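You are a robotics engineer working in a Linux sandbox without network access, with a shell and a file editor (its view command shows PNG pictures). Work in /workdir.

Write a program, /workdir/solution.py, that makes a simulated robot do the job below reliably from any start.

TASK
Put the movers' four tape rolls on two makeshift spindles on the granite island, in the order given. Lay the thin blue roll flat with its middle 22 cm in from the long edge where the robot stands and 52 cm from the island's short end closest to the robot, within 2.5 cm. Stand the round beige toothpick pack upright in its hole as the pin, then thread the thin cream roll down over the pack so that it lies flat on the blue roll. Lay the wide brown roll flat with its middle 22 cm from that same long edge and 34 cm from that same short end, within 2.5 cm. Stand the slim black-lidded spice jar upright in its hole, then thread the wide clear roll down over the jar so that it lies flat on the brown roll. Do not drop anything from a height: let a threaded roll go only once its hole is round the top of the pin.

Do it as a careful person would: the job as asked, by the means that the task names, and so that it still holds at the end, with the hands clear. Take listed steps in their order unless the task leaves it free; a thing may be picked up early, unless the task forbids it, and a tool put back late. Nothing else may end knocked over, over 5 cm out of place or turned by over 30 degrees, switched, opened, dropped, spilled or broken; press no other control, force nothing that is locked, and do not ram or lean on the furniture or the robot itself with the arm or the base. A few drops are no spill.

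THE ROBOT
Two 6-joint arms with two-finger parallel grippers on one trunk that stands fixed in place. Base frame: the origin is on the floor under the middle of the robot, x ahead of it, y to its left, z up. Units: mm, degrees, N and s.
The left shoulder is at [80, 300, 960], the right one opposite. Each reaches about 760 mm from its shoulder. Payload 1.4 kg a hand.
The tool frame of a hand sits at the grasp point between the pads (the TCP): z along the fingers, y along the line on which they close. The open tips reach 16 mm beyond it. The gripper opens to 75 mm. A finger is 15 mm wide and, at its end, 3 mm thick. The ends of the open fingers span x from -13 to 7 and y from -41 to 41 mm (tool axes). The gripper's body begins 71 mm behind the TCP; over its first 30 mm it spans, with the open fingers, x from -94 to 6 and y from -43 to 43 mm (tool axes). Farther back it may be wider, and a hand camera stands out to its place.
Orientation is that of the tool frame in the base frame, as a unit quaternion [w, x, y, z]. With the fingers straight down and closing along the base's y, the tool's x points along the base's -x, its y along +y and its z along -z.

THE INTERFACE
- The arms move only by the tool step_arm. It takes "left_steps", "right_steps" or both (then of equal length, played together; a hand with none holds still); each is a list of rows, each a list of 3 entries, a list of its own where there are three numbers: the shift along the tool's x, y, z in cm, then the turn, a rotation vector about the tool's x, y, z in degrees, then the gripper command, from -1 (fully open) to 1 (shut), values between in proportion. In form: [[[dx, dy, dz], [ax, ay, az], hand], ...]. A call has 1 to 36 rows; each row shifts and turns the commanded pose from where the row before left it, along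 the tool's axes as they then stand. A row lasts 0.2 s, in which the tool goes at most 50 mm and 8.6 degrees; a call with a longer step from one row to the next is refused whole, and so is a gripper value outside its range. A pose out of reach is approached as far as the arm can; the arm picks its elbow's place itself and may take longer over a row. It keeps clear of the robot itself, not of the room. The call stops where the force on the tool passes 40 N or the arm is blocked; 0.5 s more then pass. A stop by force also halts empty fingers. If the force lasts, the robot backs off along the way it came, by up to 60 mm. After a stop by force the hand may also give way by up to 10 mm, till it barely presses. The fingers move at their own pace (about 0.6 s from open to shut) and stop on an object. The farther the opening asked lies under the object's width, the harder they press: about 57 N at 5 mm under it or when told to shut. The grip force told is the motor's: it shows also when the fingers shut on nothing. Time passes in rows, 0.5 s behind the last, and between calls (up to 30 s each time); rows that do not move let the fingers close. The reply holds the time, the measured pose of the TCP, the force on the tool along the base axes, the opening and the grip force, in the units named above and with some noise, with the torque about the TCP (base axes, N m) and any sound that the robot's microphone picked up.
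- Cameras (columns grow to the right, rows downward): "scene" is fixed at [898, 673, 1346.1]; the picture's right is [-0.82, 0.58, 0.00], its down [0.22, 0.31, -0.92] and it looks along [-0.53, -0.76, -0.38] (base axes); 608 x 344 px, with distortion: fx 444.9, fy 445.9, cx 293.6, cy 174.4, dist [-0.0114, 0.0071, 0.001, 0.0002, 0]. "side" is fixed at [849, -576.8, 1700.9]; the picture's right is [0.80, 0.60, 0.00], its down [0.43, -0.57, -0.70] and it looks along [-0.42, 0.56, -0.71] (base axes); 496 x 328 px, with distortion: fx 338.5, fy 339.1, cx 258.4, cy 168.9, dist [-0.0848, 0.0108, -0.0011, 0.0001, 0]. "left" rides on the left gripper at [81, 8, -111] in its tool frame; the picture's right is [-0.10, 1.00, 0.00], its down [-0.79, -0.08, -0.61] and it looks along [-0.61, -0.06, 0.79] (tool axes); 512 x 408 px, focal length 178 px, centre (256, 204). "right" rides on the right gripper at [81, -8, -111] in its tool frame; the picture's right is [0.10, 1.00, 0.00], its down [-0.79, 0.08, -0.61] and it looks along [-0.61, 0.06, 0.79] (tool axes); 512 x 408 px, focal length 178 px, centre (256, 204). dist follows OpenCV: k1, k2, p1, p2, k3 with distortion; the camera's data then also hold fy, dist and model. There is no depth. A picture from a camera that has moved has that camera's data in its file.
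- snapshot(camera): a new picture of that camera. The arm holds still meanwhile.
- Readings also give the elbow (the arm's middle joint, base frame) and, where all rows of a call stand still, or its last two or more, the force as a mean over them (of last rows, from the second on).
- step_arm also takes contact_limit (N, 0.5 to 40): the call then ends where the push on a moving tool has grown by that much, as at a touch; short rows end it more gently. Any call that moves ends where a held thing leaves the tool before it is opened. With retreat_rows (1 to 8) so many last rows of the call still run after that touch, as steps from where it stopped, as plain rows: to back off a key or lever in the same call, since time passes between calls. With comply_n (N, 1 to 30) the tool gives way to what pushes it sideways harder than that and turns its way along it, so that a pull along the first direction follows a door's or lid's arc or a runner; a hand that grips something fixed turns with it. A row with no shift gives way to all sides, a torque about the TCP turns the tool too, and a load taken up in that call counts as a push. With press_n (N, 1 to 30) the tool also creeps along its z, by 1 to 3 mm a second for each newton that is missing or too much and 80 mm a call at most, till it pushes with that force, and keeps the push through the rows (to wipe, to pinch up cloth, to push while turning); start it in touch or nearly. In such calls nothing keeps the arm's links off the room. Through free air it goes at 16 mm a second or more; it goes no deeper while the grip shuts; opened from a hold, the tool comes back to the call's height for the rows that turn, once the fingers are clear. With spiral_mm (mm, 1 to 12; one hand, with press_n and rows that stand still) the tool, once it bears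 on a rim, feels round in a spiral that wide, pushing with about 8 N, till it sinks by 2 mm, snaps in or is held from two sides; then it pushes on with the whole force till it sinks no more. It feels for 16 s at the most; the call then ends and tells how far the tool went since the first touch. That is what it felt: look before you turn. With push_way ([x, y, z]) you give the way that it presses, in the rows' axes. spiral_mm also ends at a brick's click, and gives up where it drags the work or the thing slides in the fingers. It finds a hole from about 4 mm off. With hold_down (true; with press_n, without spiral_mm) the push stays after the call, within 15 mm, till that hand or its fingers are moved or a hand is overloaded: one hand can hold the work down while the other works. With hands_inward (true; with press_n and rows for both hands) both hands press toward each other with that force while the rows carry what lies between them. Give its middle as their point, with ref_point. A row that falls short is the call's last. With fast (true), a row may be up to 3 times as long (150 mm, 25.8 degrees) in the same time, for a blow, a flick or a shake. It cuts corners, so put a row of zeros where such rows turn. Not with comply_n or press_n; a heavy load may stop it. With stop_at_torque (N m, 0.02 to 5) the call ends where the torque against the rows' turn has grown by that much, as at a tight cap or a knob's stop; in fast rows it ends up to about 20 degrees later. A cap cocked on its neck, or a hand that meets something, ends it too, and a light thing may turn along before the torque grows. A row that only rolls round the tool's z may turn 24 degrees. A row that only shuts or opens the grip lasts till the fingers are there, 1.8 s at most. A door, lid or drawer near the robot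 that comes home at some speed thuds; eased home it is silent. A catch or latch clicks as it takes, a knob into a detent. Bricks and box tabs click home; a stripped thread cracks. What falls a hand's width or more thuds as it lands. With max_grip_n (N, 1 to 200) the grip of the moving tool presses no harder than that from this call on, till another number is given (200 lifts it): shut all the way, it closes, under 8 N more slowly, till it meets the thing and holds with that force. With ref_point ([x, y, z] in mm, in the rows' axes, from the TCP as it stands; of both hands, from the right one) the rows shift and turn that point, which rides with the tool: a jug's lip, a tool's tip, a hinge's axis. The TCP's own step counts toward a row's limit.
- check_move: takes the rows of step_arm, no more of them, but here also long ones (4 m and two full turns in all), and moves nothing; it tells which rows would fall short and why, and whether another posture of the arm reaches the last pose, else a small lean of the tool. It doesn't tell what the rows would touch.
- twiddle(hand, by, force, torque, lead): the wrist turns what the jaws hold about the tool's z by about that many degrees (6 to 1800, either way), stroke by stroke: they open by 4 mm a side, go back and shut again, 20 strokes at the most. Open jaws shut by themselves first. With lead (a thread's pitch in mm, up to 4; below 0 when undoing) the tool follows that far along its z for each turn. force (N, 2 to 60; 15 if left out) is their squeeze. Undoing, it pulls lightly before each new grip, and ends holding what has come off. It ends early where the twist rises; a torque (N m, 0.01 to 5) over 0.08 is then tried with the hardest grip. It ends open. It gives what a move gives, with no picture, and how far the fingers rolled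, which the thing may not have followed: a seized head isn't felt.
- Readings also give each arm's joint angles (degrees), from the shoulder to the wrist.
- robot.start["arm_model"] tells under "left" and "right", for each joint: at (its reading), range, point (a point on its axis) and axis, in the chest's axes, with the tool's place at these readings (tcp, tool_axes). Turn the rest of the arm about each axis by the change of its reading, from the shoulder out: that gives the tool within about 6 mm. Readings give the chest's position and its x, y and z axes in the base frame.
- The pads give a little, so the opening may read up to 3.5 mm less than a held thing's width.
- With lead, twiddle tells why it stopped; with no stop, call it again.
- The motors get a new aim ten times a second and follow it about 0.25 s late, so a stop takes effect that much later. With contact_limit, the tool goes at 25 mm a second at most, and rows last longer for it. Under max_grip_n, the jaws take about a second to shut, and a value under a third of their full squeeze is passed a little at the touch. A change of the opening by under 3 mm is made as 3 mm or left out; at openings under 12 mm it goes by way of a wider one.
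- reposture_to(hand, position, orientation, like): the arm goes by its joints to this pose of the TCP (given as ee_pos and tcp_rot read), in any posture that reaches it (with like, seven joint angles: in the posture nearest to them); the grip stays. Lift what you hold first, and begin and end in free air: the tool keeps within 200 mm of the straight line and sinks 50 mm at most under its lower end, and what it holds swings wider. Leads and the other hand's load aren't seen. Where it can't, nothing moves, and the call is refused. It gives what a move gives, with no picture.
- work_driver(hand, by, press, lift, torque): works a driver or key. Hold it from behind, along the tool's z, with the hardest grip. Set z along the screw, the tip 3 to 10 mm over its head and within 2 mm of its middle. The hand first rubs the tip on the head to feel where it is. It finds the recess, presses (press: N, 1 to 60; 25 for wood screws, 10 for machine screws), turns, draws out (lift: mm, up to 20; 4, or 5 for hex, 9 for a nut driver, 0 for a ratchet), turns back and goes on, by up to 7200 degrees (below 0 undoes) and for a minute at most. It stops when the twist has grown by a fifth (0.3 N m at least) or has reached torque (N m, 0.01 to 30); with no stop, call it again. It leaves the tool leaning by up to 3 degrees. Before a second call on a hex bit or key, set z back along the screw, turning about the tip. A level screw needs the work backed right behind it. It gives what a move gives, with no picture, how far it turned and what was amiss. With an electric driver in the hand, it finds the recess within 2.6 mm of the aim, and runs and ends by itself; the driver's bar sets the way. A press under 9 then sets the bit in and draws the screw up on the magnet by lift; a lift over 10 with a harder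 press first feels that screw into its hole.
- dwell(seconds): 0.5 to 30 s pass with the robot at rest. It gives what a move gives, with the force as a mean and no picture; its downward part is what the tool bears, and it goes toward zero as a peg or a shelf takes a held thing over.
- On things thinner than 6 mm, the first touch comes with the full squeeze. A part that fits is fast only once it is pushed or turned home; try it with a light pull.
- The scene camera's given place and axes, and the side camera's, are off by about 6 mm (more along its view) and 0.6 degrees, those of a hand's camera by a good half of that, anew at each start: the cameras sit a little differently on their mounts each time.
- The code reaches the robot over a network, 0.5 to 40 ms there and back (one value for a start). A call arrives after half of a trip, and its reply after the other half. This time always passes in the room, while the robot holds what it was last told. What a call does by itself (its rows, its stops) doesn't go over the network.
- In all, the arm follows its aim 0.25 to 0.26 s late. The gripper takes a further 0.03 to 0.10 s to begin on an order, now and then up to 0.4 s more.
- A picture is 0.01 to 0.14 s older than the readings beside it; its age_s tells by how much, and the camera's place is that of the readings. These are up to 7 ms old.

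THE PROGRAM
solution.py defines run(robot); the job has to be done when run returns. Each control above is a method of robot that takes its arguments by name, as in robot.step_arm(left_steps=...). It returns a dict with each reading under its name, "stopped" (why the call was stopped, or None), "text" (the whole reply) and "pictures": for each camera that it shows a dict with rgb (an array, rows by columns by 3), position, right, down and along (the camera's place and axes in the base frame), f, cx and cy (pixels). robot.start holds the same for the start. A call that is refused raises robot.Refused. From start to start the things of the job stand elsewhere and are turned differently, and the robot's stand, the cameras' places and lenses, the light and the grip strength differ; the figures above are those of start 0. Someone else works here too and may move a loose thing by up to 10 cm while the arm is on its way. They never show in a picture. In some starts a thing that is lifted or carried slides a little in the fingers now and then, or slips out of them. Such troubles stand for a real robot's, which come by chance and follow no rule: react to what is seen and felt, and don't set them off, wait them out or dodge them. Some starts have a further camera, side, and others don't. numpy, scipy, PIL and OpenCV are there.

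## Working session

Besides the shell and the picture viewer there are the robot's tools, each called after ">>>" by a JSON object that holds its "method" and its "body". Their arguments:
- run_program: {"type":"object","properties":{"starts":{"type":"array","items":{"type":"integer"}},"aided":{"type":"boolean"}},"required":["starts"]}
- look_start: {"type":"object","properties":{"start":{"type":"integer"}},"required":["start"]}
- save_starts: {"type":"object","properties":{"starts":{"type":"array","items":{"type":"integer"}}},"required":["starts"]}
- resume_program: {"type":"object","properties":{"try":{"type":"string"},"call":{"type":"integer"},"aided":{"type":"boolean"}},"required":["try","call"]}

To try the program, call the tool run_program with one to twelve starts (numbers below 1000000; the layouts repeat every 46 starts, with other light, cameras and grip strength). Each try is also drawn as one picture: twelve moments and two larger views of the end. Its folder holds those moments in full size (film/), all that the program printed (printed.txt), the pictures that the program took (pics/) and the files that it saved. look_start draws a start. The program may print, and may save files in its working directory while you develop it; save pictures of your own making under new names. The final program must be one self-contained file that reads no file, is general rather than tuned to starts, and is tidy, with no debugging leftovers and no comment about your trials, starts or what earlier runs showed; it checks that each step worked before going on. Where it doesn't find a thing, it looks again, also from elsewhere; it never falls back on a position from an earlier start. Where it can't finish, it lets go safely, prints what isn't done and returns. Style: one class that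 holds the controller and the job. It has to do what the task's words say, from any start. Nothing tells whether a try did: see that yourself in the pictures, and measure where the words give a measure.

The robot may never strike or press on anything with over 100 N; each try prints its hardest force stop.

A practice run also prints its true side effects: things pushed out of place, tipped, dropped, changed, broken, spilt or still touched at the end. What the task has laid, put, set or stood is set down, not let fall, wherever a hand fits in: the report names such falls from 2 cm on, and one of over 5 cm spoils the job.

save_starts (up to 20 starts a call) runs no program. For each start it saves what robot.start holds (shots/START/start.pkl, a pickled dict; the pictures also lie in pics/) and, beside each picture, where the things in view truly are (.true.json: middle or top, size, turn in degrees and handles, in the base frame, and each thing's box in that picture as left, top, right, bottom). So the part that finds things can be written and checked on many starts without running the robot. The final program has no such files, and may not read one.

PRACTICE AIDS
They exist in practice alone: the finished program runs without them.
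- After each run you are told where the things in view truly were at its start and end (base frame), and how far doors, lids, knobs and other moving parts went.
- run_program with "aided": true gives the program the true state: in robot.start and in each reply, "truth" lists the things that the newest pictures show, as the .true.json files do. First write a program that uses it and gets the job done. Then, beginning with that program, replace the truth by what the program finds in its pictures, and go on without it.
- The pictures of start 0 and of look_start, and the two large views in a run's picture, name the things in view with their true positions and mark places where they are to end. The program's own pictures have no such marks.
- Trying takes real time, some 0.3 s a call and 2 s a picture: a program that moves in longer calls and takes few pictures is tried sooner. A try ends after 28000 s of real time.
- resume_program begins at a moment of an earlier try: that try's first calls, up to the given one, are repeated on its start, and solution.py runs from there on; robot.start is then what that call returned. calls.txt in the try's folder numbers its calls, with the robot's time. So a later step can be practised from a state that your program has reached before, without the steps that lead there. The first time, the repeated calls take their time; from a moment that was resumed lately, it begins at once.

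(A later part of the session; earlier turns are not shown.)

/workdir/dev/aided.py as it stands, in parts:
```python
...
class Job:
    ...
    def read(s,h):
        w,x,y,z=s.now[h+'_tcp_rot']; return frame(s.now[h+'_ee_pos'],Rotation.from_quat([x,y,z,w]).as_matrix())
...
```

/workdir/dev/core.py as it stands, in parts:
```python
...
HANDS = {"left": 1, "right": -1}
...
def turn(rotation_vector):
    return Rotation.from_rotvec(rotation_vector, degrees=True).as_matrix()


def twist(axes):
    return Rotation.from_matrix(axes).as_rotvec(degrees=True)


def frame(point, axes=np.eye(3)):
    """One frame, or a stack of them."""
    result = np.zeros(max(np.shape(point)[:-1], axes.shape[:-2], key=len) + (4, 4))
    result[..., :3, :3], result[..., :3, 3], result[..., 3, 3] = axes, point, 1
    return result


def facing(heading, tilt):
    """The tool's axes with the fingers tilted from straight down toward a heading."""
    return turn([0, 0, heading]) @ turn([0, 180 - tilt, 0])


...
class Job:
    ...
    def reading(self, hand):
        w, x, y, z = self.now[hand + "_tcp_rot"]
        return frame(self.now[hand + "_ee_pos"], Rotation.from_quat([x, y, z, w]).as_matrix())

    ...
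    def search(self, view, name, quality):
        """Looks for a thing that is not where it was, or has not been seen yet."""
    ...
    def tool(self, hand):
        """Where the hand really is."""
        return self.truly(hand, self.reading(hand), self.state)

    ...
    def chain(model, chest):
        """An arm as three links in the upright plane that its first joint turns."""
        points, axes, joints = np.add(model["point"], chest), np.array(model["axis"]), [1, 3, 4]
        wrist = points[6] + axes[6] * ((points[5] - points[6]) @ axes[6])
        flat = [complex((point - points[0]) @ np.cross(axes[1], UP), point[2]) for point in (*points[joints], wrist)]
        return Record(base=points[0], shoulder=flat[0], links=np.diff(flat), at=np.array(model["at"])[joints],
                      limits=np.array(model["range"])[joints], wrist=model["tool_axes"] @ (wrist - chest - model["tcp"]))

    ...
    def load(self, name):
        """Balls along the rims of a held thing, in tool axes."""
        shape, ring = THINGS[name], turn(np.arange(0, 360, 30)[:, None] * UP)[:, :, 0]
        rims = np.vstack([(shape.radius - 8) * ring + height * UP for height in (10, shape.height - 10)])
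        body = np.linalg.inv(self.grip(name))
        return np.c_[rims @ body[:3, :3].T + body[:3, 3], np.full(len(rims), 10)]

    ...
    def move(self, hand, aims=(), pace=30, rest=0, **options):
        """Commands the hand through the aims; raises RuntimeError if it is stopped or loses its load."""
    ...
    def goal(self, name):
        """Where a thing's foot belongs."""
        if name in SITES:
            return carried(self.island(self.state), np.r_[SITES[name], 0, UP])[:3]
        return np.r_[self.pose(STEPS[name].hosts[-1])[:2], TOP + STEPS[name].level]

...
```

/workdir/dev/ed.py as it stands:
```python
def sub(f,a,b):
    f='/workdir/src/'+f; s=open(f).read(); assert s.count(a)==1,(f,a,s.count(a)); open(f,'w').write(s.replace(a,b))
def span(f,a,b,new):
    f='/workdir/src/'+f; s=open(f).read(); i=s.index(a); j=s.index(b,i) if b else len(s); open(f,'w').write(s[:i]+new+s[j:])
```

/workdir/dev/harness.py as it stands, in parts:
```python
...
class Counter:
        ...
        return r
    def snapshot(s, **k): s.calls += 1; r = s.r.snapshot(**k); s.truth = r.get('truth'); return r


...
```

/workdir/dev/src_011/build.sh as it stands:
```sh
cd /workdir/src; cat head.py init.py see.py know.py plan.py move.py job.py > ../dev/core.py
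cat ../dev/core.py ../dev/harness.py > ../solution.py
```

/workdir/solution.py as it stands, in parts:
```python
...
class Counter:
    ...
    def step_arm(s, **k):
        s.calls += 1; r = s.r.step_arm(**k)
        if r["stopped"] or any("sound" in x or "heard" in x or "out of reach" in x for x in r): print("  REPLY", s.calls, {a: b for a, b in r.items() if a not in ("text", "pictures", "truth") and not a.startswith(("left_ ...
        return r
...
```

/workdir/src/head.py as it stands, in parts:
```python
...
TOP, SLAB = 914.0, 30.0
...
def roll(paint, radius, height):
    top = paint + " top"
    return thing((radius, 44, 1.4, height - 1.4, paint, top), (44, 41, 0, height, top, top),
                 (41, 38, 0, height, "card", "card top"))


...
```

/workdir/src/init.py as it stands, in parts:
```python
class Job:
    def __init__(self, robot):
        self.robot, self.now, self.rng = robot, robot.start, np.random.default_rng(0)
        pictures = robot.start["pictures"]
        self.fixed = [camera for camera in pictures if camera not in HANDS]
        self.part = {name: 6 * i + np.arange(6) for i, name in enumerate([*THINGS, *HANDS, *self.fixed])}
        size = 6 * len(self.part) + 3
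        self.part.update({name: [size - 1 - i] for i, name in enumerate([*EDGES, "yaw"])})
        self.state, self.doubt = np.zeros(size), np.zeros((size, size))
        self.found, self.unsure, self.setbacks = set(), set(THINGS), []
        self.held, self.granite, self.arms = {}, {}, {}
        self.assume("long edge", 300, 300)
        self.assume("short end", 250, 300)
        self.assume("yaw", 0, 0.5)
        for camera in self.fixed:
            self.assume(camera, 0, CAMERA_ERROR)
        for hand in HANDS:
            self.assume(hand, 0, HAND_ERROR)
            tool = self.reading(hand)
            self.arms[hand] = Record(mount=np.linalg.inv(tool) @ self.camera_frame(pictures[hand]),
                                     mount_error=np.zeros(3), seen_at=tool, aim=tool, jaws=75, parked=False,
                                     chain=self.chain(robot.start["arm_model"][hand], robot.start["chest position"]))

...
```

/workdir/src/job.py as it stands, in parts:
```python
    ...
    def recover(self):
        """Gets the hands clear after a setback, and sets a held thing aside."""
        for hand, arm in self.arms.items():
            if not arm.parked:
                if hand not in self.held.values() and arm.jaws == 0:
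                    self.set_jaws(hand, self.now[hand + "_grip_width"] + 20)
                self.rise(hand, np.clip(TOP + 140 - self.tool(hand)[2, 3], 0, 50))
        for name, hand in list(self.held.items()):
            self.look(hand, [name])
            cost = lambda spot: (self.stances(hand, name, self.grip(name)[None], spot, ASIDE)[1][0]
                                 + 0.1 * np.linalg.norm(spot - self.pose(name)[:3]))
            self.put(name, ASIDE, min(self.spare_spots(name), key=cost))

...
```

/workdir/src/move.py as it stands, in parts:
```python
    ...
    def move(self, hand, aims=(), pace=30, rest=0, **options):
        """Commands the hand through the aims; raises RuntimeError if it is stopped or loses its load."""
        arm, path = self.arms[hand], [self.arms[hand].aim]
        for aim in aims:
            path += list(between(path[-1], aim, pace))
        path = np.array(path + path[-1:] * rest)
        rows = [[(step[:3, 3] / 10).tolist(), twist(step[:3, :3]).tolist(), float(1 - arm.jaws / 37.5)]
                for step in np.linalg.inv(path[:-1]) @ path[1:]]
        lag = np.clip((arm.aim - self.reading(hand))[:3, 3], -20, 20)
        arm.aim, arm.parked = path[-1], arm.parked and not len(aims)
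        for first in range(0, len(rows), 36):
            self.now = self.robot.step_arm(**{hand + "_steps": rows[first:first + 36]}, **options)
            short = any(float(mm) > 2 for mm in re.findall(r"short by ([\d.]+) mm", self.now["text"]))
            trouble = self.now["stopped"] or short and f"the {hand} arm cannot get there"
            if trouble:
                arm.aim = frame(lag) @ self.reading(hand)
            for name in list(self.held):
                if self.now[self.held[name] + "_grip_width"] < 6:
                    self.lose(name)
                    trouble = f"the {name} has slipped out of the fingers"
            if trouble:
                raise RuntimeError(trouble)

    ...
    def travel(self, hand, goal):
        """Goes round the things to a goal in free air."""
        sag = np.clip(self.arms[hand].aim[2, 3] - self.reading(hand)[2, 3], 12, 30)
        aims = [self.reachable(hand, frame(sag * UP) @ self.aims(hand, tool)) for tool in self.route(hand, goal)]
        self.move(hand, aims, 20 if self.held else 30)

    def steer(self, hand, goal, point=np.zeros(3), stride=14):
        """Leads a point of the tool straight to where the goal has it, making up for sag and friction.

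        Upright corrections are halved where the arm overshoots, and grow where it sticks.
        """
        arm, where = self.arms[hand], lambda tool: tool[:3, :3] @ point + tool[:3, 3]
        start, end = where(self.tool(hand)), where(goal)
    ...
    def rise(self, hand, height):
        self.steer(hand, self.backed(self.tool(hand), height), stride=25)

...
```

```bash
cd /workdir; d=runs/024_start53; grep -n "REPLY" $d/notes.txt | cut -c1-250; sed -n '/RELEASE brown/,$p' $d/notes.txt | cut -c1-170 | head -48; awk '$1>=196 && $1<=245' $d/moves.txt | cut -c1-170
```

```text
81:  REPLY 195 {'stopped': None, 'clock': 193.5, 'left hand out of reach, approached as far as the arm can': "row 1 (row 1: the arm can't take that pose from this posture; short by 0.0 mm and 3.0 degrees)"}
88:  REPLY 210 {'stopped': None, 'clock': 210.4, 'left hand out of reach, approached as far as the arm can': "row 1 (row 1: the arm can't take that pose from this posture; short by 4.0 mm and 1.0 degrees)"}
  RELEASE brown [ 0.4 -0.1  0.1] tilt 0.4
  REPLY 195 {'stopped': None, 'clock': 193.5, 'left hand out of reach, approached as far as the arm can': "row 1 (row 1: the arm can't take that pose from this posture; s
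  jaws 34 34.1 0.0
  steer 8 miss[-0.2 -0.3  2.3] ang 0.3 lag[-1.6 -0.2  1.4] F[4.7, -1.4, 2.5] w34.1
  #35 look left release:1111<release:1218 H[-6.  -5.7  9.  -1.  -3.5  1.6] brown[ 1.6 -3.9 -0.9]t0 | brown:0.74/0.69/0 cream:0.80/0.67/1 blue:0.64/0.60/0 jar:0.60/0.71/0 
  LIES brown [ 1.2 -0.6  0. ] True
PICK clear left cost 216 tilt 41 off [ -9.6 -43.5  44. ] at [619.9 310.5 914.2] to [463.8 -78.8 914. ] aside True t=203.3 call 206
  #36 look left pick:1032 H[-6.  -3.3  9.5 -1.2 -3.6  1.6] clear[-0.1 -3.6  0.2]t0 | clear:0.85/0.74/1 brown:0.79/0.65/1 cream:0.62/0.70/0 jar:0.55/0.74/1 blue:0.49/0.57/
  REPLY 210 {'stopped': None, 'clock': 210.4, 'left hand out of reach, approached as far as the arm can': "row 1 (row 1: the arm can't take that pose from this posture; s
Setback: the left arm cannot get there
  steer 1 miss[-0.7  0.1 22.7] ang 4.4 lag[-10.5   1.6 -25.4] F[1.5, -0.1, 1.8] w46.2
PICK clear left cost 220 tilt 41 off [ -9.6 -43.5  44. ] at [620.  310.5 914.2] to [602.3 341.8 914. ] aside True t=211.3 call 211
  #37 look left pick:1032 H[-8.4 -3.4  8.4 -1.2 -3.4  1.7] clear[-0.2 -3.4  0.2]t0 | clear:0.84/0.72/1 brown:0.81/0.67/0 cream:0.62/0.68/0 jar:0.54/0.73/1 blue:0.49/0.55/
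  steer 0 miss[ 3.3 -0.7 33.2] ang 2.0 lag[ -3.3   0.7 -21.2] F[-7.1, 1.2, -2.7] w46.2
  #38 look left pick:1038 H[-7.7 -3.5 10.9 -1.  -3.5  1.3] clear[-0.2 -3.5  0.2]t0 | clear:0.76/0.74/1 brown:0.64/0.73/1 jar:0.57/0.70/0 pack- blue- cream-
  steer 0 miss[ 3.9 -0.7 70.8] ang 2.2 lag[ -3.3   0.7 -21.3] F[-7.1, 0.6, -2.5] w46.2
  #39 look left close_in:1015 H[-7.9 -3.4 11.  -0.9 -3.6  1.3] clear[-0.2 -3.5  0.2]t0 | clear:0.76/0.73/0 brown:0.63/0.75/0 jar:0.57/0.71/0 pack- blue- cream-
  steer 0 miss[ 3.7 -0.7 70.9] ang 2.2 lag[ -3.3   0.8 -21.3] F[-6.7, 1.4, -1.9] w46.2
  #40 look left close_in:1015 H[-7.9 -3.4 10.9 -0.9 -3.6  1.2] clear[-0.2 -3.6  0.2]t0 | clear:0.76/0.73/0 brown:0.63/0.75/0 jar:0.57/0.69/0 pack- blue- cream-
  steer 0 miss[ 3.9 -0.6 70.9] ang 2.3 lag[ -3.4   0.8 -21.3] F[-6.2, 0.9, -2.4] w46.2
  #41 look left close_in:1015 H[-8.  -3.4 10.8 -0.9 -3.6  1.2] clear[-0.2 -3.6  0.2]t0 | clear:0.75/0.74/0 brown:0.65/0.74/0 jar:0.56/0.69/0 pack- blue- cream-
  steer 0 miss[ 3.8 -0.6 70.9] ang 2.3 lag[ -3.4   0.8 -21.4] F[-6.8, 1.0, -2.0] w46.2
  #42 look left close_in:1015 H[-8.  -3.4 10.8 -0.9 -3.6  1.2] clear[-0.2 -3.6  0.2]t0 | clear:0.76/0.73/0 brown:0.65/0.74/0 jar:0.56/0.70/0 pack- blue- cream-
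Setback: the fingers do not get round the clear
  steer 3 miss[ 0.  -0.1  0.5] ang 0.9 lag[ -7.5   1.7 -19.5] F[-4.8, 0.7, -3.0] w46.2
PICK clear left cost 239 tilt 44 off [ -2.1 -44.5  43.6] at [619.8 310.4 914.2] to [462.6 281.4 914. ] aside True t=225.2 call 228
  #43 look left pick:1032 H[-8.1 -3.2 11.4 -0.8 -3.7  1.2] clear[-0.3 -3.6  0.1]t0 | clear:0.86/0.75/1 brown:0.77/0.75/0 jar:0.56/0.70/0 pack- blue- cream-
  steer 0 miss[ 4.  -2.1 33.2] ang 2.2 lag[ -4.    2.1 -21.2] F[-6.7, 0.5, -2.5] w46.2
  #44 look left pick:1038 H[-8.6 -5.  10.7 -0.8 -3.7  1.2] clear[-0.5 -3.6  0.2]t0 | clear:0.78/0.70/1 brown:0.65/0.72/0 jar:0.55/0.69/0 pack- blue- cream-
  steer 0 miss[ 3.7 -3.9 67.5] ang 2.1 lag[ -4.    2.  -21.2] F[-7.7, -0.4, -2.5] w46.2
  #45 look left close_in:1015 H[-8.6 -5.2 10.7 -0.8 -3.7  1.2] clear[-0.5 -3.6  0.2]t0 | clear:0.78/0.71/0 brown:0.64/0.71/0 jar:0.53/0.70/0 pack- blue- cream-
  steer 0 miss[ 3.7 -4.1 67.7] ang 2.1 lag[ -4.    2.  -21.3] F[-7.3, 0.0, -3.0] w46.2
  #46 look left close_in:1015 H[-8.6 -5.3 10.6 -0.8 -3.7  1.2] clear[-0.5 -3.6  0.1]t0 | clear:0.77/0.71/0 brown:0.64/0.72/0 jar:0.54/0.69/0 pack- blue- cream-
  steer 0 miss[ 3.7 -4.1 67.6] ang 2.2 lag[ -4.1   2.  -21.3] F[-7.6, 1.2, -2.7] w46.2
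  #47 look left close_in:1015 H[-8.7 -5.3 10.6 -0.8 -3.7  1.2] clear[-0.5 -3.6  0.1]t0 | clear:0.77/0.71/0 brown:0.64/0.71/0 jar:0.53/0.70/0 pack- blue- cream-
  steer 0 miss[ 3.7 -4.1 67.6] ang 2.3 lag[ -4.1   2.  -21.3] F[-7.4, 0.8, -2.7] w46.2
  #48 look left close_in:1015 H[-8.7 -5.3 10.7 -0.8 -3.7  1.2] clear[-0.5 -3.6  0.1]t0 | clear:0.77/0.71/0 brown:0.64/0.73/0 jar:0.54/0.70/0 pack- blue- cream-
Setback: the fingers do not get round the clear
  steer 2 miss[-0.2  0.1 -1.9] ang 0.6 lag[ -7.7   2.1 -19.5] F[-5.8, -0.2, -3.0] w46.2
PICK clear left cost 248 tilt 44 off [ -2.  -44.5  43.6] at [619.6 310.5 914.1] to [532.3 341.7 914. ] aside True t=239.1 call 244
  #49 look left pick:1032 H[-8.5 -4.1 11.4 -1.  -3.7  1.1] clear[-0.7 -3.7  0.1]t0 | clear:0.84/0.76/1 brown:0.79/0.77/0 jar:0.55/0.69/0 pack- blue- cream-
  steer 0 miss[ 7.7 -1.7 38. ] ang 2.9 lag[ -7.7   1.7 -26. ] F[-0.2, -1.1, 2.2] w46.2
  #50 look left pick:1038 H[-8.9 -5.9 11.3 -0.9 -3.8  1.1] clear[-0.9 -3.6  0.1]t0 | clear:0.74/0.70/1 brown:0.57/0.72/0 jar:0.55/0.71/0 pack- blue- cream-
  steer 0 miss[ 7.5 -3.6 73. ] ang 2.9 lag[ -7.7   1.7 -26. ] F[0.2, -0.2, 1.8] w46.2
  #51 look left close_in:1015 H[-9.1 -5.9 11.5 -0.9 -3.8  1.2] clear[-0.9 -3.6  0.1]t0 | clear:0.74/0.72/0 brown:0.56/0.73/0 jar:0.54/0.70/0 pack- blue- cream-
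  steer 0 miss[ 7.2 -3.6 73. ] ang 2.9 lag[ -7.6   1.7 -25.9] F[-0.2, -0.3, 2.4] w46.2
  #52 look left close_in:1015 H[-9.  -6.  11.5 -0.9 -3.8  1.2] clear[-0.8 -3.6  0.1]t0 | clear:0.74/0.70/0 brown:0.58/0.75/0 jar:0.56/0.71/0 pack- blue- cream-
  steer 0 miss[ 7.3 -3.7 72.9] ang 2.9 lag[ -7.6   1.7 -25.8] F[-0.3, -0.1, 1.8] w46.2
196 194.7 left aim [597.7  51.3 982.9] at [596.6  50.  988.3] [25.0, 44.8, 0.0, 49.2, 41.5, 91.4, 4.0] [-6.4, 2.9, -1.6] 34.1
197 195.6 left aim [590.5  52.5 987.5] at [593.2  51.3 981.9] [25.1, 44.5, 0.0, 50.6, 41.2, 91.4, 4.0] [4.2, -2.7, 0.4] 34.1
198 196.5 left aim [586.7  52.4 989. ] at [589.6  52.1 981.8] [25.2, 43.7, 0.0, 52.0, 41.1, 91.4, 4.0] [8.1, -2.5, 2.2] 34.1
199 197.5 left aim [586.5  51.5 991.4] at [589.1  51.6 981.8] [25.2, 43.7, 0.0, 51.9, 41.2, 91.4, 4.0] [2.9, -1.7, -0.1] 34.1
200 198.4 left aim [586.8  51.1 994.9] at [589.3  51.6 989.1] [25.2, 43.8, 0.0, 50.0, 42.7, 91.4, 4.0] [5.2, -1.9, 0.1] 34.1
201 199.3 left aim [586.9  50.7 993.8] at [589.1  51.3 988.9] [25.3, 43.8, 0.0, 50.0, 42.7, 91.4, 4.1] [1.3, 0.1, -0.5] 34.1
202 200.3 left aim [587.2  50.6 992.3] at [589.   51.1 988.9] [25.3, 43.8, 0.0, 50.1, 42.7, 91.4, 4.1] [0.1, 0.2, -0.2] 34.1
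203 201.2 left aim [587.6  50.7 990. ] at [589.2  50.9 988.6] [25.3, 43.8, 0.0, 50.3, 42.4, 91.4, 4.1] [4.7, -1.4, 2.5] 34.1
204 202.6 left aim [ 547.5   67.8 1020.6] at [ 551.4   68.5 1007.3] [25.2, 37.3, 0.0, 54.4, 49.4, 91.0, 4.3] [2.3, -0.3, -1.9] 34.1
205 203.3 left aim [ 547.5   67.8 1020.6] at [ 551.4   68.5 1007.4] [25.2, 37.3, 0.0, 54.4, 49.4, 91.0, 4.3] [0.0, 0.0, -2.5] 34.1
207 208.1 left aim [ 566.9  280.4 1037.4] at [ 571.   279.1 1039.9] [1.2, 36.9, 0.0, 45.4, 63.6, 85.2, -4.6] [-3.3, -0.1, -1.3] 46.2
208 208.9 left aim [ 566.9  280.4 1037.4] at [ 571.1  279.  1040. ] [1.2, 36.9, 0.0, 45.4, 63.6, 85.2, -4.6] [-3.3, -0.6, -1.1] 46.2
210 210.4 left aim [ 566.7  279.4 1035.3] at [ 570.9  278.  1037.9] [1.4, 49.8, 0.0, 20.6, 80.3, 85.5, -4.6] [-2.4, 0.8, -2.0] 46.2
211 211.3 left aim [ 559.7  279.7 1041.8] at [ 570.2  278.1 1067.2] [1.4, 45.5, 0.0, 22.9, 77.9, 85.4, -4.6] [1.5, -0.1, 1.8] 46.2
212 214.6 left aim [ 566.9  278.  1035.7] at [ 571.7  276.2 1045.8] [1.2, 30.2, 0.0, 57.2, 53.5, 84.3, -4.6] [-9.3, -0.5, -7.0] 46.2
213 215.3 left aim [ 566.9  278.  1035.7] at [ 572.1  276.4 1046.5] [1.2, 30.2, 0.0, 57.0, 53.5, 84.3, -4.6] [-9.8, -0.4, -6.4] 46.2
215 217.2 left aim [626.2 269.5 996.4] at [ 629.5  268.8 1017.6] [3.2, 42.3, 0.0, 45.6, 49.6, 91.3, 4.6] [-7.1, 1.2, -2.7] 46.2
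216 218.0 left aim [626.2 269.5 996.4] at [ 629.5  268.8 1017.7] [3.2, 42.2, 0.0, 45.6, 49.6, 91.3, 4.6] [-7.1, 0.6, -2.5] 46.2
218 218.9 left aim [626.2 269.5 996.4] at [ 629.5  268.7 1017.7] [3.2, 42.3, 0.0, 45.6, 49.5, 91.3, 4.6] [-6.7, 1.4, -1.9] 46.2
220 219.9 left aim [626.2 269.5 996.4] at [ 629.6  268.7 1017.7] [3.2, 42.3, 0.0, 45.6, 49.5, 91.3, 4.6] [-6.2, 0.9, -2.4] 46.2
222 220.8 left aim [626.2 269.5 996.4] at [ 629.6  268.7 1017.8] [3.2, 42.3, 0.0, 45.6, 49.5, 91.3, 4.6] [-6.8, 1.0, -2.0] 46.2
224 221.8 left aim [626.2 269.5 996.4] at [ 629.7  268.6 1017.8] [3.2, 42.3, 0.0, 45.6, 49.5, 91.3, 4.6] [-5.7, 1.0, -1.5] 46.2
226 223.1 left aim [ 626.2  269.5 1009. ] at [ 634.   268.3 1031.3] [3.2, 44.1, 0.0, 39.7, 52.6, 91.3, 4.7] [-5.5, 1.0, -2.8] 46.2
227 224.3 left aim [ 621.9  269.8 1021.7] at [ 629.4  268.2 1036. ] [3.2, 44.4, 0.0, 37.5, 55.2, 91.3, 4.7] [-9.7, 1.8, -6.3] 46.2
228 225.2 left aim [ 622.2  270.2 1024.2] at [ 629.7  268.5 1043.7] [3.2, 44.9, 0.0, 35.1, 56.5, 91.3, 4.7] [-4.8, 0.7, -3.0] 46.2
229 229.3 left aim [ 575.8  268.3 1033.9] at [ 579.7  268.3 1056.7] [3.7, 28.1, 0.0, 59.9, 48.5, 92.0, 4.7] [-0.3, 0.1, 0.4] 46.2
230 230.1 left aim [ 575.8  268.3 1033.9] at [ 579.7  268.3 1056.7] [3.7, 28.1, 0.0, 59.9, 48.5, 92.0, 4.7] [-0.4, 0.8, 1.1] 46.2
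232 232.1 left aim [625.8 269.1 993.4] at [ 629.8  267.  1014.6] [3.6, 42.3, 0.0, 46.3, 49.0, 92.1, 4.7] [-6.7, 0.5, -2.5] 46.2
233 232.8 left aim [625.8 269.1 993.4] at [ 629.8  267.1 1014.6] [3.6, 42.3, 0.0, 46.3, 49.0, 92.1, 4.7] [-7.7, -0.4, -2.5] 46.2
235 233.8 left aim [625.8 269.1 993.4] at [ 629.8  267.1 1014.7] [3.6, 42.3, 0.0, 46.3, 49.0, 92.1, 4.7] [-7.3, 0.0, -3.0] 46.2
237 234.7 left aim [625.8 269.1 993.4] at [ 629.9  267.1 1014.7] [3.6, 42.3, 0.0, 46.2, 49.0, 92.1, 4.7] [-7.6, 1.2, -2.7] 46.2
239 235.6 left aim [625.8 269.1 993.4] at [ 629.9  267.1 1014.7] [3.6, 42.3, 0.0, 46.2, 49.0, 92.1, 4.7] [-7.4, 0.8, -2.7] 46.2
241 236.6 left aim [625.8 269.1 993.4] at [ 630.   267.1 1014.8] [3.6, 42.3, 0.0, 46.2, 49.0, 92.1, 4.7] [-6.6, 0.6, -2.5] 46.2
243 237.9 left aim [ 625.8  269.1 1007.6] at [ 633.7  266.9 1030.6] [3.6, 43.9, 0.0, 40.3, 52.2, 92.1, 4.7] [-4.7, -0.3, -2.0] 46.2
244 239.1 left aim [ 622.1  269.3 1021.9] at [ 629.8  267.2 1041.4] [3.5, 45.0, 0.0, 35.3, 56.5, 92.1, 4.7] [-5.8, -0.2, -3.0] 46.2
245 243.1 left aim [ 576.2  270.3 1034. ] at [ 580.3  269.5 1057.3] [3.7, 28.8, 0.0, 58.6, 49.5, 92.4, 4.7] [0.3, -0.6, 0.8] 46.2
```

```bash
cd /workdir; cat > dev/lag.py <<'E'
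import sys,pickle,numpy as np
sys.path.insert(0,'/workdir/dev')
from core import *
np.set_printoptions(precision=1,suppress=True,linewidth=200)
for run in sys.argv[1:]:
    log=pickle.load(open(f'runs/{run}/log.pkl','rb')); print(run)
    for i,e in enumerate(log):
        h=e['cam']
        if h not in HANDS: continue
        w,x,y,z=e['now'][h+'_tcp_rot']; R=Rotation.from_quat([x,y,z,w]).as_matrix(); aim=e['before']['arms'][h].aim
        print(i,h,e['where'][:14].ljust(14),list(e['before']['held']),twist(R.T@aim[:3,:3]),aim[:3,3]-e['now'][h+'_ee_pos'])
E
python dev/lag.py 024_start55 | cut -c1-100
```

```text
024_start55
2 left begin:964      [] [ 0.2 -0.   0.2] [1.  0.7 1.4]
3 right begin:964      [] [-0.2 -0.7 -0.2] [2.8 0.1 1.7]
4 right pick:1032      [] [-0.1 -0.6  0.1] [5.7 2.2 1.9]
5 right pick:1038      [] [-0.  -0.6 -0.1] [ 1.9 -1.6  7.1]
6 right close_in:1015  [] [-0.2  0.3 -0.1] [ 0.4 -0.9 -4. ]
7 right carry:1062     ['blue'] [ 0.  -0.9 -0.1] [3.2 0.6 6.8]
8 right <genexpr>:1082 ['blue'] [ 0.1 -0.2 -0.1] [ 2.1  2.6 -1. ]
9 right put:1088<carry ['blue'] [ 0.1 -0.5  0.2] [ 1.3  3.2 -0.6]
10 right put:1095<carry ['blue'] [ 0.1 -0.7  0.2] [1.2 2.9 1.3]
11 right release:1111<r [] [ 0.  -0.3 -0.2] [-0.3 -1.5  3.5]
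12 right pick:1032      [] [ 0.2 -0.7  0.6] [ 1.3 -2.4  5.1]
13 right pick:1038      [] [-0.   0.4  0.1] [ 0.6 -1.  -7.4]
14 right close_in:1015  [] [0.1 0.7 0.1] [ -0.3  -0.1 -10.1]
15 right close_in:1015  [] [0.1 0.3 0.1] [-0.5  1.6 -4.4]
16 right carry:1062     ['pack'] [0.2 0.1 0.1] [ 2.3  2.2 -1. ]
17 right <genexpr>:1082 ['pack'] [ 0.2 -1.7 -0.2] [ 0.2 -0.1  9.2]
18 right put:1088<carry ['pack'] [ 0.  -1.5 -0.2] [1.1 0.4 7.5]
19 right put:1095<carry ['pack'] [-0.1  2.   0.2] [-5.3 -3.8 -5. ]
20 right release:1111<r [] [ 0.  -0.5  0.1] [-1.8 -0.8  4.6]
21 right pick:1032      [] [ 0.3 -0.5  0.4] [-2.5 -1.5  2.7]
22 right pick:1038      [] [-0.  -0.1  0. ] [ 0.3 -0.6  4. ]
23 right close_in:1015  [] [0.2 0.8 0.1] [-0.8  0.1 -7.6]
24 right carry:1062     ['cream'] [-0.  -1.4  0.1] [ 2.8  0.9 10.4]
25 right <genexpr>:1082 ['cream'] [-0.1 -1.3 -0.1] [5.1 3.9 3.1]
26 right put:1088<carry ['cream'] [-0.2 -0.9 -0. ] [0.7 2.4 6.2]
27 right put:1095<carry ['cream'] [-0.1 -1.7  0.1] [ 1.2  1.1 10.4]
28 right release:1111<r [] [ 0.1 -0.3  0.2] [-2.6  1.4  3.2]
29 left pick:1032      [] [-0.3 -0.3 -0.3] [ 5.4 -1.3  0.9]
30 left pick:1038      [] [-0.3 -0.8  0.3] [0.6 0.9 8. ]
31 left close_in:1015  [] [-0.3 -0.5  0.3] [0.2 2.5 2.5]
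32 left carry:1062     ['brown'] [ 0.2 -2.1  0.1] [ 5.9 -1.4 10. ]
33 left <genexpr>:1082 ['brown'] [ 0.5 -1.3 -0.6] [ 5.2 -1.2  3.4]
34 left put:1088<carry ['brown'] [ 0.5 -1.7 -0.5] [ 7.2 -1.4  5. ]
35 left put:1095<carry ['brown'] [ 0.5 -1.6 -0.4] [ 3.9 -0.3  6.6]
36 left release:1111<r [] [ 0.2 -0.7  0.1] [0.5 1.7 6.9]
37 left pick:1032      [] [-0.1 -0.7  0.2] [0.8 2.3 3.4]
38 left pick:1038      [] [ 0.2  0.2 -0.2] [ 1.4 -0.1 -7.5]
39 left close_in:1015  [] [ 0.   0.4 -0.8] [ 0.9 -1.  -5.9]
40 left carry:1062     ['jar'] [-0.3 -3.4  1.4] [ 3.6 -2.  25.3]
41 left <genexpr>:1082 ['jar'] [-0.1 -3.  -0.3] [ 3.8 -2.8 24.2]
42 left put:1088<carry ['jar'] [ 0.1 -2.4  0.1] [ 6.6 -1.3  8. ]
43 left put:1095<carry ['jar'] [ 0.2 -2.   0.2] [7.8 0.6 6.2]
44 left release:1111<r [] [ 0.1 -0.4 -0. ] [-1.6  0.6  3.6]
45 left pick:1032      [] [-0.2  0.3 -0.5] [ 1.1  1.6 -1.9]
46 left pick:1038      [] [ 0.1 -0.5  0. ] [1.6 0.1 6.2]
47 left close_in:1015  [] [-0.   0.5  0.1] [ 0.2  0.3 -6.8]
48 left carry:1062     ['clear'] [ 0.2 -3.1  0.1] [ 6.8  2.1 17.1]
49 left <genexpr>:1082 ['clear'] [-0.2 -2.   0.3] [ 8.2 -2.   4.2]
50 left put:1088<carry ['clear'] [-0.3 -3.4  0.1] [ 5.6  1.5 17.4]
51 left put:1095<carry ['clear'] [-0.  -3.4  0.2] [ 7.   1.  16.2]
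52 left release:1111<r [] [ 0.1 -5.1 -0. ] [-3.5 -0.7  8.2]
```

```bash
cd /workdir; cat dev/core.py > solution.py; cat >> solution.py <<'E'


def run(robot):
    np.set_printoptions(precision=1, suppress=True, linewidth=200)
    j = Job(robot); h = 'left'; arm = j.arms[h]
    def show(t):
        print(t, j.now['clock'], (arm.aim - j.reading(h))[:3, 3], twist(j.reading(h)[:3, :3].T @ arm.aim[:3, :3]), j.now[h + '_joint angles'][1:5])
    def rep(goal):
        x, y, z, w = Rotation.from_matrix(goal[:3, :3]).as_quat()
        j.now = robot.reposture_to(hand=h, position=goal[:3, 3].tolist(), orientation=[w, x, y, z], like=j.now[h + '_joint angles'])
        arm.aim = goal
    park = frame([330, 400, 1085], facing(-15, 31)); out = frame([570, 280, 1060], facing(0, 45))
    j.move(h, [arm.aim @ frame(np.zeros(3), turn([0, -14, 0])), park]); show('park')
    j.move(h, [out]); show('out'); j.move(h, rest=3); show('rest')
    rep(out); show('rep same'); print(j.now['text'][:200]); j.move(h, rest=3); show('rest')
    j.move(h, [park]); show('park')
    j.move(h, [out]); show('out')
    robot.step_arm(left_steps=[[[0, 0, -2], [0, -4, 0], -1]]); j.move(h, rest=1); show('desync')
    rep(out); show('rep'); j.move(h, rest=3); show('rest')
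    j.move(h, [park]); show('park')
    j.move(h, [out]); show('out')
    try: j.move(h, [frame([680, 280, 1060], facing(0, 45))])
    except RuntimeError as e: print(e)
    show('short'); j.move(h, rest=3); show('rest')
    rep(out); show('rep'); j.move(h, rest=3); show('rest')
    j.move(h, [park]); show('park')
E
```

```text
(no output)
```

>>> {"method": "run_program", "body": {"starts": [53], "aided": true}}

```text
start 53: the program ran to its end; ended at 28 s after 18 calls; force stops 0; side effects: none; picture: runs/025_start53/film.png
truly, at the start (base frame, mm): masking tape roll middle [502.0, -157.0, 926.0], turned 6.0 degrees; near corner of the island top [540.0, 0.0, 914.0], turned -90.0 degrees; toothpick pack middle [700.0, -116.0, 947.0], turned -90.0 degrees; masking tape roll middle [614.0, -304.0, 926.0], turned -146.0 degrees; packing tape roll middle [598.0, 192.0, 938.0], turned -91.0 degrees; paprika jar middle [829.0, 267.0, 964.0], turned -116.0 degrees; packing tape roll middle [620.0, 314.0, 938.0], turned -90.0 degrees; cutlery top drawer middle [599.0, 90.0, 769.0], slid to 0.0 (shut 0.0, open 430.0); toddler drawer middle [597.0, -610.0, 768.0], slid to 0.0 (shut 0.0, open 430.0)
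truly, at the end (base frame, mm): masking tape roll middle [502.0, -157.0, 926.0], turned 6.0 degrees; near corner of the island top [540.0, 0.0, 914.0], turned -90.0 degrees; toothpick pack middle [700.0, -116.0, 947.0], turned -90.0 degrees; masking tape roll middle [614.0, -304.0, 926.0], turned -146.0 degrees; packing tape roll middle [598.0, 192.0, 938.0], turned -91.0 degrees; paprika jar middle [829.0, 267.0, 964.0], turned -116.0 degrees; packing tape roll middle [620.0, 314.0, 938.0], turned -90.0 degrees; toddler drawer middle [597.0, -610.0, 768.0], slid to 0.0 (shut 0.0, open 430.0)
truly, parts that move: cutlery top drawer slides from 0 (shut) to 430 (open) mm: 0 at the start, 0 to 0 on the way, 0 at the end; toddler drawer slides from 0 (shut) to 430 (open) mm: 0 at the start, 0 to 0 on the way, 0 at the end
park 2.8 [ 0.3 -0.5 -0.5] [ 0.3 -0.4  0.1] [-7.1, 0.0, 88.3, 74.7]
out 5.1 [ 4.6 -0.5  1.2] [-0.2 -0.8 -0.3] [23.4, 0.0, 66.6, 45.8]
rest 6.2 [ 4.2 -0.4  0.8] [-0.4 -0.7 -0.3] [23.4, 0.0, 66.6, 45.7]
rep same 7.0 [ 4.2 -0.7  0.8] [-0.2 -0.7 -0.3] [23.4, 0.0, 66.7, 45.6]
clock: 7.0
left_ee_pos: [565.8, 280.7, 1059.2]
left_tcp_rot: [0.377, 0.003, 0.926, -0.001]
left_ft_force: [-5.2, 1.4, -2.7]
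left_wrist_torque: [0.01, 0.05, -0.04]
left_grip_width: 75.0
left_finger_for
rest 8.1 [ 4.1 -0.7  0.7] [-0.2 -0.7 -0.3] [23.4, 0.0, 66.6, 45.6]
park 10.4 [-3.   0.1  1.4] [ 0.3 -0.1  0.5] [-6.9, 0.0, 88.7, 73.7]
out 12.8 [ 3.2 -0.9  1.5] [-0.3 -0.6 -0.5] [23.5, 0.0, 66.8, 45.3]
desync 14.4 [13.  -1.4 -8. ] [-0.1  3.2 -0.1] [17.7, 0.0, 74.7, 39.4]
rep 15.3 [ 0.8 -1.3 -4.3] [-0.   0.8 -0.1] [23.0, 0.0, 66.8, 44.4]
rest 16.4 [ 0.8 -1.  -4.3] [-0.   0.8 -0.1] [23.0, 0.0, 66.8, 44.4]
park 18.8 [-3.6  0.1  2.3] [ 0.2 -0.4  0.5] [-6.6, 0.0, 88.6, 73.8]
out 21.1 [5.8 0.7 1.9] [-0.1 -0.6 -0.2] [22.8, 0.0, 67.9, 44.9]
the left arm cannot get there
short 22.2 [5.8 0.7 1.9] [0. 0. 0.] [53.3, 0.0, 16.9, 65.6]
rest 23.4 [4.8 0.5 6.6] [ 0.1 -0.4  0.1] [54.1, 0.0, 16.3, 65.8]
rep 24.7 [-2.7  0.3 -3.3] [-0.1  1.3 -0.1] [23.4, 0.0, 66.9, 43.5]
rest 25.9 [ 2.2 -0.1  0.4] [-0.2  0.4 -0.2] [22.8, 0.0, 68.0, 43.8]
park 28.2 [-3.4 -1.1  1.3] [-0.  -0.2  0.5] [-6.4, 0.0, 88.2, 74.2]
```

```bash
cd /workdir/src; PYTHONPATH=../dev python - <<'E'
from ed import *
span('move.py','''            short = any(float''','''            for name in list(self.held):
                if self.now[self.held''','''            short = [float(mm) for mm in re.findall(r"short by ([\\d.]+) mm", self.now["text"])]
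            trouble = self.now["stopped"] or max(short, default=0) > 2 and f"the {hand} arm cannot get there"
            if trouble or short:
                tool, arm.astray = self.reading(hand), True
                arm.aim = frame(tool[:3, 3] + lag if trouble else arm.aim[:3, 3], tool[:3, :3])
''')
sub('move.py','''        """Goes round the things to a goal in free air."""
        sag = np.clip(self.arms[hand].aim[2, 3] - self.reading(hand)[2, 3], 12, 30)
''','''        """Goes round the things to a goal in free air; there it sets the aim anew if a stop has blurred it."""
        arm = self.arms[hand]
        sag = np.clip(arm.aim[2, 3] - self.reading(hand)[2, 3], 12, 30)
''')
sub('move.py','''        self.move(hand, aims, 20 if self.held else 30)
''','''        self.move(hand, aims, 20 if self.held else 30)
        if arm.astray:
            quaternion = np.roll(Rotation.from_matrix(arm.aim[:3, :3]).as_quat(), 1)
            with contextlib.suppress(self.robot.Refused):
                self.now = self.robot.reposture_to(hand=hand, position=arm.aim[:3, 3].tolist(),
                                                   orientation=quaternion.tolist(), like=self.now[hand + "_joint angles"])
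                arm.astray = False
''')
sub('init.py','''aim=tool, jaws=75, parked=False,
''','''aim=tool, jaws=75, parked=False, astray=False,
''')
sub('job.py','''                self.rise(hand, np.clip(TOP + 140''','''                arm.astray = True
                self.rise(hand, np.clip(TOP + 140''')
E
sed -i 's/    def snapshot(s, \*\*k): s.calls += 1;/    def reposture_to(s, **k): s.calls += 1; print("  resync"); return s.r.reposture_to(**k)\n&/' ../dev/harness.py; sh build.sh; tail -32 ../dev/harness.py | head -12 | cut -c1-160
```

```text
    def calls(s): return s.robot.calls


class Counter:
    def __init__(s, robot): s.r, s.calls, s.start, s.Refused = robot, 0, robot.start, robot.Refused
    def step_arm(s, **k):
        s.calls += 1; r = s.r.step_arm(**k)
        if r["stopped"] or any("sound" in x or "heard" in x or "out of reach" in x for x in r): print("  REPLY", s.calls, {a: b for a, b in r.items() if a not i
        return r
    def reposture_to(s, **k): s.calls += 1; print("  resync"); return s.r.reposture_to(**k)
    def snapshot(s, **k): s.calls += 1; r = s.r.snapshot(**k); s.truth = r.get('truth'); return r
```

```bash
cd /workdir; python - <<'E'
import sys,pickle,numpy as np
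sys.path.insert(0,'dev')
from core import *
np.set_printoptions(precision=1,suppress=True,linewidth=200)
for n in (0,7,15):
    s=pickle.load(open(f'shots/{n}/start.pkl','rb'))
    c=Job.chain(s['arm_model']['left'],s['chest position']); print(n,c.base,c.shoulder,abs(c.links),np.angle(c.links,True),c.at,c.wrist)
E
for r in 023_start7 023_start15; do grep -n "PICK jar" -A12 runs/$r/notes.txt | head -14 | cut -c1-200; done
```

```text
0 [ 60.2 299.9 918.9] (20+959.8j) [264.  252.2  74.1] [ 85.1  11.4 -90. ] [ 4.9 87.5 87.7] [ -43.9    0.  -166.3]
7 [ 60.1 300.2 919.2] (19.999999999999993+960.1j) [264.  252.3  74. ] [ 82.4 -21.5 -90.9] [  7.6 117.7  55.6] [ -44.    -0.  -166.3]
15 [ 60.1 300.1 919.1] (20.000539999999994+960j) [264.  252.2  74. ] [ 85.   11.2 -90.8] [ 5.  87.5 88.3] [ -44.    -0.  -166.3]
108:PICK jar left cost 196 tilt 88 off [ 0.   0.  95.9] at [832.8 267.  914.3] to [604.9  86.4 914. ] aside False t=251.9 call 252
109-  #44 look left pick:1029 H[-4.9 -2.9 12.  -0.6 -2.8  1.4] jar[ 4.5 -0.  -0.1]t0 | jar:0.53/0.78/3 cream- brown- pack- blue- clear-
110-  steer 4 miss[-0.   0.1 -1.2] ang 1.3 lag[ -2.1  -0.  -12.4] F[-0.4, 0.5, 2.8] w75.0
111-  #45 look left pick:1035 H[-9.9 -0.5 12.2 -0.3 -2.6  1.4] jar[ 5.3 -0.5 -0.2]t0 | jar:0.49/0.57/4 cream- brown- pack- blue- clear-
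112-  steer 5 miss[-31.4   1.1   1.1] ang 0.5 lag[ -2.7  -0.7 -12. ] F[-0.1, 0.4, 1.0] w75.0
113-  #46 look left close_in:1012 H[-14.6   0.8  11.1  -0.2  -2.7   1.5] jar[ 5.4 -0.7 -0.2]t0 | jar:0.43/0.57/1 cream- brown- pack- blue- clear-
114-Setback: the fingers do not get round the jar
115-  steer 8 miss[-13.   -0.4   6.6] ang 1.5 lag[-1.1  0.3 -9.4] F[-4.3, 0.5, 0.9] w75.0
116:PICK jar left cost 289 tilt 88 off [ 0.   0.  95.9] at [834.4 266.2 914.2] to [605.   86.6 914. ] aside False t=279.9 call 277
117-  #47 look left pick:1029 H[-6.3  0.5 13.8 -0.2 -2.2  1.4] jar[ 5.3 -0.7 -0.2]t0 | jar:0.51/0.72/1 cream- brown- pack- blue- clear-
118-  steer 2 miss[ 0.7 -0.2  0.8] ang 1.2 lag[ -1.8   0.6 -12.8] F[0.4, 0.4, 2.8] w75.0
119-  #48 look left pick:1035 H[-10.4   0.8  12.7  -0.2  -2.3   1.3] jar[ 5.5 -0.7 -0.1]t0 | jar:0.47/0.55/1 cream- brown- pack- blue- clear-
120-  steer 10 miss[-30.    1.3   2.9] ang 0.6 lag[ -2.    0.2 -20.4] F[-3.6, -0.1, 2.8] w75.0
121-  #49 look left close_in:1012 H[-14.5   0.8  11.7  -0.2  -2.5   1.3] jar[ 5.5 -0.7 -0.1]t0 | jar:0.41/0.58/0 cream- brown- pack- blue- clear-
111:PICK jar left cost 229 tilt 88 off [ 0.   0.  95.9] at [809.4 112.6 914.2] to [ 607.  -118.4  914. ] aside False t=234.4 call 241
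112-  #46 look left pick:1029 H[-10.4  -2.7  15.7   1.3  -3.6  -1.3] jar[ 2.5 -0.3 -0.2]t0 | jar:0.49/0.75/5 clear- pack- brown- cream- blue-
113-  steer 4 miss[-0.4  0.1  0.6] ang 0.6 lag[  1.4   1.7 -12.2] F[0.5, -1.3, 2.7] w75.1
114-  #47 look left pick:1035 H[-17.1  -0.6  15.4   1.3  -3.5  -1.1] jar[ 3.3 -0.4 -0.2]t0 | jar:0.56/0.67/5 clear- pack- brown- cream- blue-
115-  steer 11 miss[-35.3   8.4   4.8] ang 0.9 lag[  0.9   0.6 -15.5] F[-4.7, 1.6, 1.9] w75.1
116-  #48 look left close_in:1012 H[-25.4   1.9  14.2   1.3  -3.6  -1. ] jar[ 3.3 -0.4 -0.2]t0 | jar:0.49/0.63/1 clear- pack- brown- cream- blue-
117-  steer 5 miss[-42.4  10.4   5.2] ang 1.8 lag[ -1.3   0.7 -23. ] F[-3.6, -0.1, 1.7] w75.1
118-  #49 look left close_in:1012 H[-25.7   1.7  14.2   1.3  -3.8  -1. ] jar[ 3.4 -0.4 -0.2]t0 | jar:0.46/0.64/0 clear- pack- brown- cream- blue-
119-  steer 0 miss[-42.7  10.2   5.2] ang 2.0 lag[ -1.3   0.7 -23. ] F[-2.1, 0.9, 1.7] w75.1
120-  #50 look left close_in:1012 H[-25.8   1.7  14.1   1.3  -3.9  -0.9] jar[ 3.4 -0.4 -0.2]t0 | jar:0.47/0.63/0 clear- pack- brown- cream- blue-
121-  steer 0 miss[-42.9  10.1   5.1] ang 2.1 lag[ -1.3   0.7 -23. ] F[-2.8, 0.8, 2.6] w75.1
122-  #51 look left close_in:1012 H[-25.8   1.7  14.1   1.3  -3.9  -0.9] jar[ 3.4 -0.4 -0.2]t0 | jar:0.47/0.63/0 clear- pack- brown- cream- blue-
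123-Setback: the fingers do not get round the jar
```

```bash
cd /workdir; grep -n "CLOSE past -" -B3 -A3 runs/023_start7/notes.txt runs/023_start23/notes.txt | cut -c1-220; python - <<'E'
import glob,re,numpy as np
np.set_printoptions(precision=1,suppress=True,linewidth=200)
for f in sorted(glob.glob('/workdir/runs/02[34]*/notes.txt')):
    L=open(f).read().split('\n'); out=[]
    for i,l in enumerate(L):
        if 'CLOSE' in l:
            m=re.search(r'look (\w+) \S+ H\[(.*?)\] (\w+)\[(.*?)\]',L[i-1])
            if not m: continue
            H=np.array(m.group(2).split(),float); e=np.array(m.group(4).split(),float); t=float(l.split()[-1])
            w=H[:3]-e; z=w[0]*np.sin(np.radians(t))-w[2]*np.cos(np.radians(t)); x=-w[0]*np.cos(np.radians(t))-w[2]*np.sin(np.radians(t))
            out.append(f"{m.group(1)[0]}{t:.0f}:x{x:.0f},z{z:.0f},p{H[4]:.0f}")
    print(f.split('/')[-2],' '.join(out))
E
```

```text
runs/023_start7/notes.txt-141-  #57 look left pick:1035 H[-11.   -0.1  11.9  -0.   -2.7   1.2] jar[ 5.7 -0.6 -0.1]t0 | jar:0.47/0.58/1 cream- brown- pack- blue- clear-
runs/023_start7/notes.txt-142-  steer 5 miss[-29.2   0.7   1.9] ang 0.3 lag[ -2.9   0.8 -13.3] F[2.0, 1.0, 2.9] w75.0
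runs/023_start7/notes.txt-143-  #58 look left close_in:1012 H[-12.3   0.1  12.5   0.1  -2.7   1.3] jar[ 5.7 -0.6 -0.1]t0 | jar:0.43/0.49/0 cream- brown- pack- blue- clear-
runs/023_start7/notes.txt:144:  CLOSE past -14.5 plan 95.9 88.0 true 98.5 88.1
runs/023_start7/notes.txt-145-  jaws 0 0.0 40.4
runs/023_start7/notes.txt-146-Setback: the fingers have not caught the jar
runs/023_start7/notes.txt-147-  jaws 20 20.0 0.1
023_start15 r32:x3,z-1,p1 r53:x7,z4,p2 r39:x4,z1,p2 r38:x2,z4,p2 l47:x-2,z-16,p-4
023_start23 r24:x2,z-3,p0 r52:x5,z0,p1 r40:x4,z-0,p0 r26:x-0,z-1,p1 l43:x7,z4,p2 l82:x14,z-0,p2 l74:x11,z4,p2 r41:x2,z-0,p1
023_start53 r38:x6,z1,p2 r62:x10,z5,p3 r45:x5,z1,p2 l47:x-3,z-13,p-4
023_start61 r32:x3,z3,p2 r53:x6,z7,p2 r38:x4,z4,p3 r37:x2,z7,p3 l47:x-1,z-15,p-4
023_start63 r42:x-2,z-8,p-2 r67:x-3,z-8,p-2 r48:x-3,z-8,p-2 l41:x6,z2,p2 l46:x8,z3,p2 l83:x14,z-0,p2 l54:x9,z7,p2
023_start7 r38:x5,z1,p2 r60:x10,z5,p3 r44:x6,z2,p2 l44:x-2,z-12,p-3 l41:x-1,z-11,p-3 l88:x-12,z-18,p-3
024_start46 r36:x1,z-9,p-2 r60:x-1,z-10,p-2 r41:x0,z-9,p-2 l32:x2,z-6,p-1 l53:x-0,z-5,p-1 l44:x1,z-5,p-1
024_start47 r24:x2,z-1,p2 r47:x6,z4,p2 r33:x5,z0,p2 l41:x3,z-8,p-2 l54:x1,z-9,p-1 l51:x-0,z-8,p-2
024_start48 r35:x2,z-4,p1 r61:x3,z-1,p1 r42:x2,z-4,p0 l28:x3,z-5,p-0 l64:x2,z-5,p0 l52:x4,z-4,p0
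024_start50 r50:x3,z-4,p0 r62:x3,z-3,p0 r54:x2,z-4,p-0 l38:x2,z-6,p-1 l74:x3,z-6,p0 l51:x1,z-7,p-1
024_start51 r36:x1,z-9,p-1 r48:x-0,z-7,p-1 r42:x-0,z-9,p-1 l29:x3,z-1,p1 l62:x5,z-1,p1 l41:x4,z-0,p1
024_start52 r41:x2,z-5,p0 r57:x4,z-3,p0 r48:x2,z-4,p0 l42:x1,z-2,p0 l76:x7,z2,p1 l53:x5,z-2,p1
024_start53 r38:x4,z1,p2 r60:x9,z5,p3 r45:x6,z1,p2 l47:x-3,z-13,p-4
024_start54 r35:x4,z0,p2 r50:x7,z2,p2 r41:x5,z1,p2 l30:x2,z-7,p-0 l73:x2,z-6,p0 l44:x1,z-7,p-1
024_start55 r36:x2,z-3,p-1 r48:x2,z-1,p-0 r42:x2,z-3,p-0 l32:x-2,z-13,p-5 l61:x-9,z-18,p-4 l47:x-5,z-17,p-5
024_start56 r45:x2,z-3,p0 r59:x3,z-2,p0 r50:x3,z-3,p0 l42:x4,z-2,p0 l65:x7,z-1,p1 l50:x5,z-2,p0
024_start57 r35:x3,z-7,p-1 r62:x3,z-6,p-0 r41:x2,z-7,p-1 l29:x0,z-4,p-0 l57:x3,z-6,p-0 l44:x2,z-4,p-1
024_start59 r33:x2,z-12,p-3 r50:x-2,z-12,p-3 r39:x-2,z-11,p-3 l32:x4,z-4,p1 l51:x7,z-3,p1 l44:x5,z-2,p1
```

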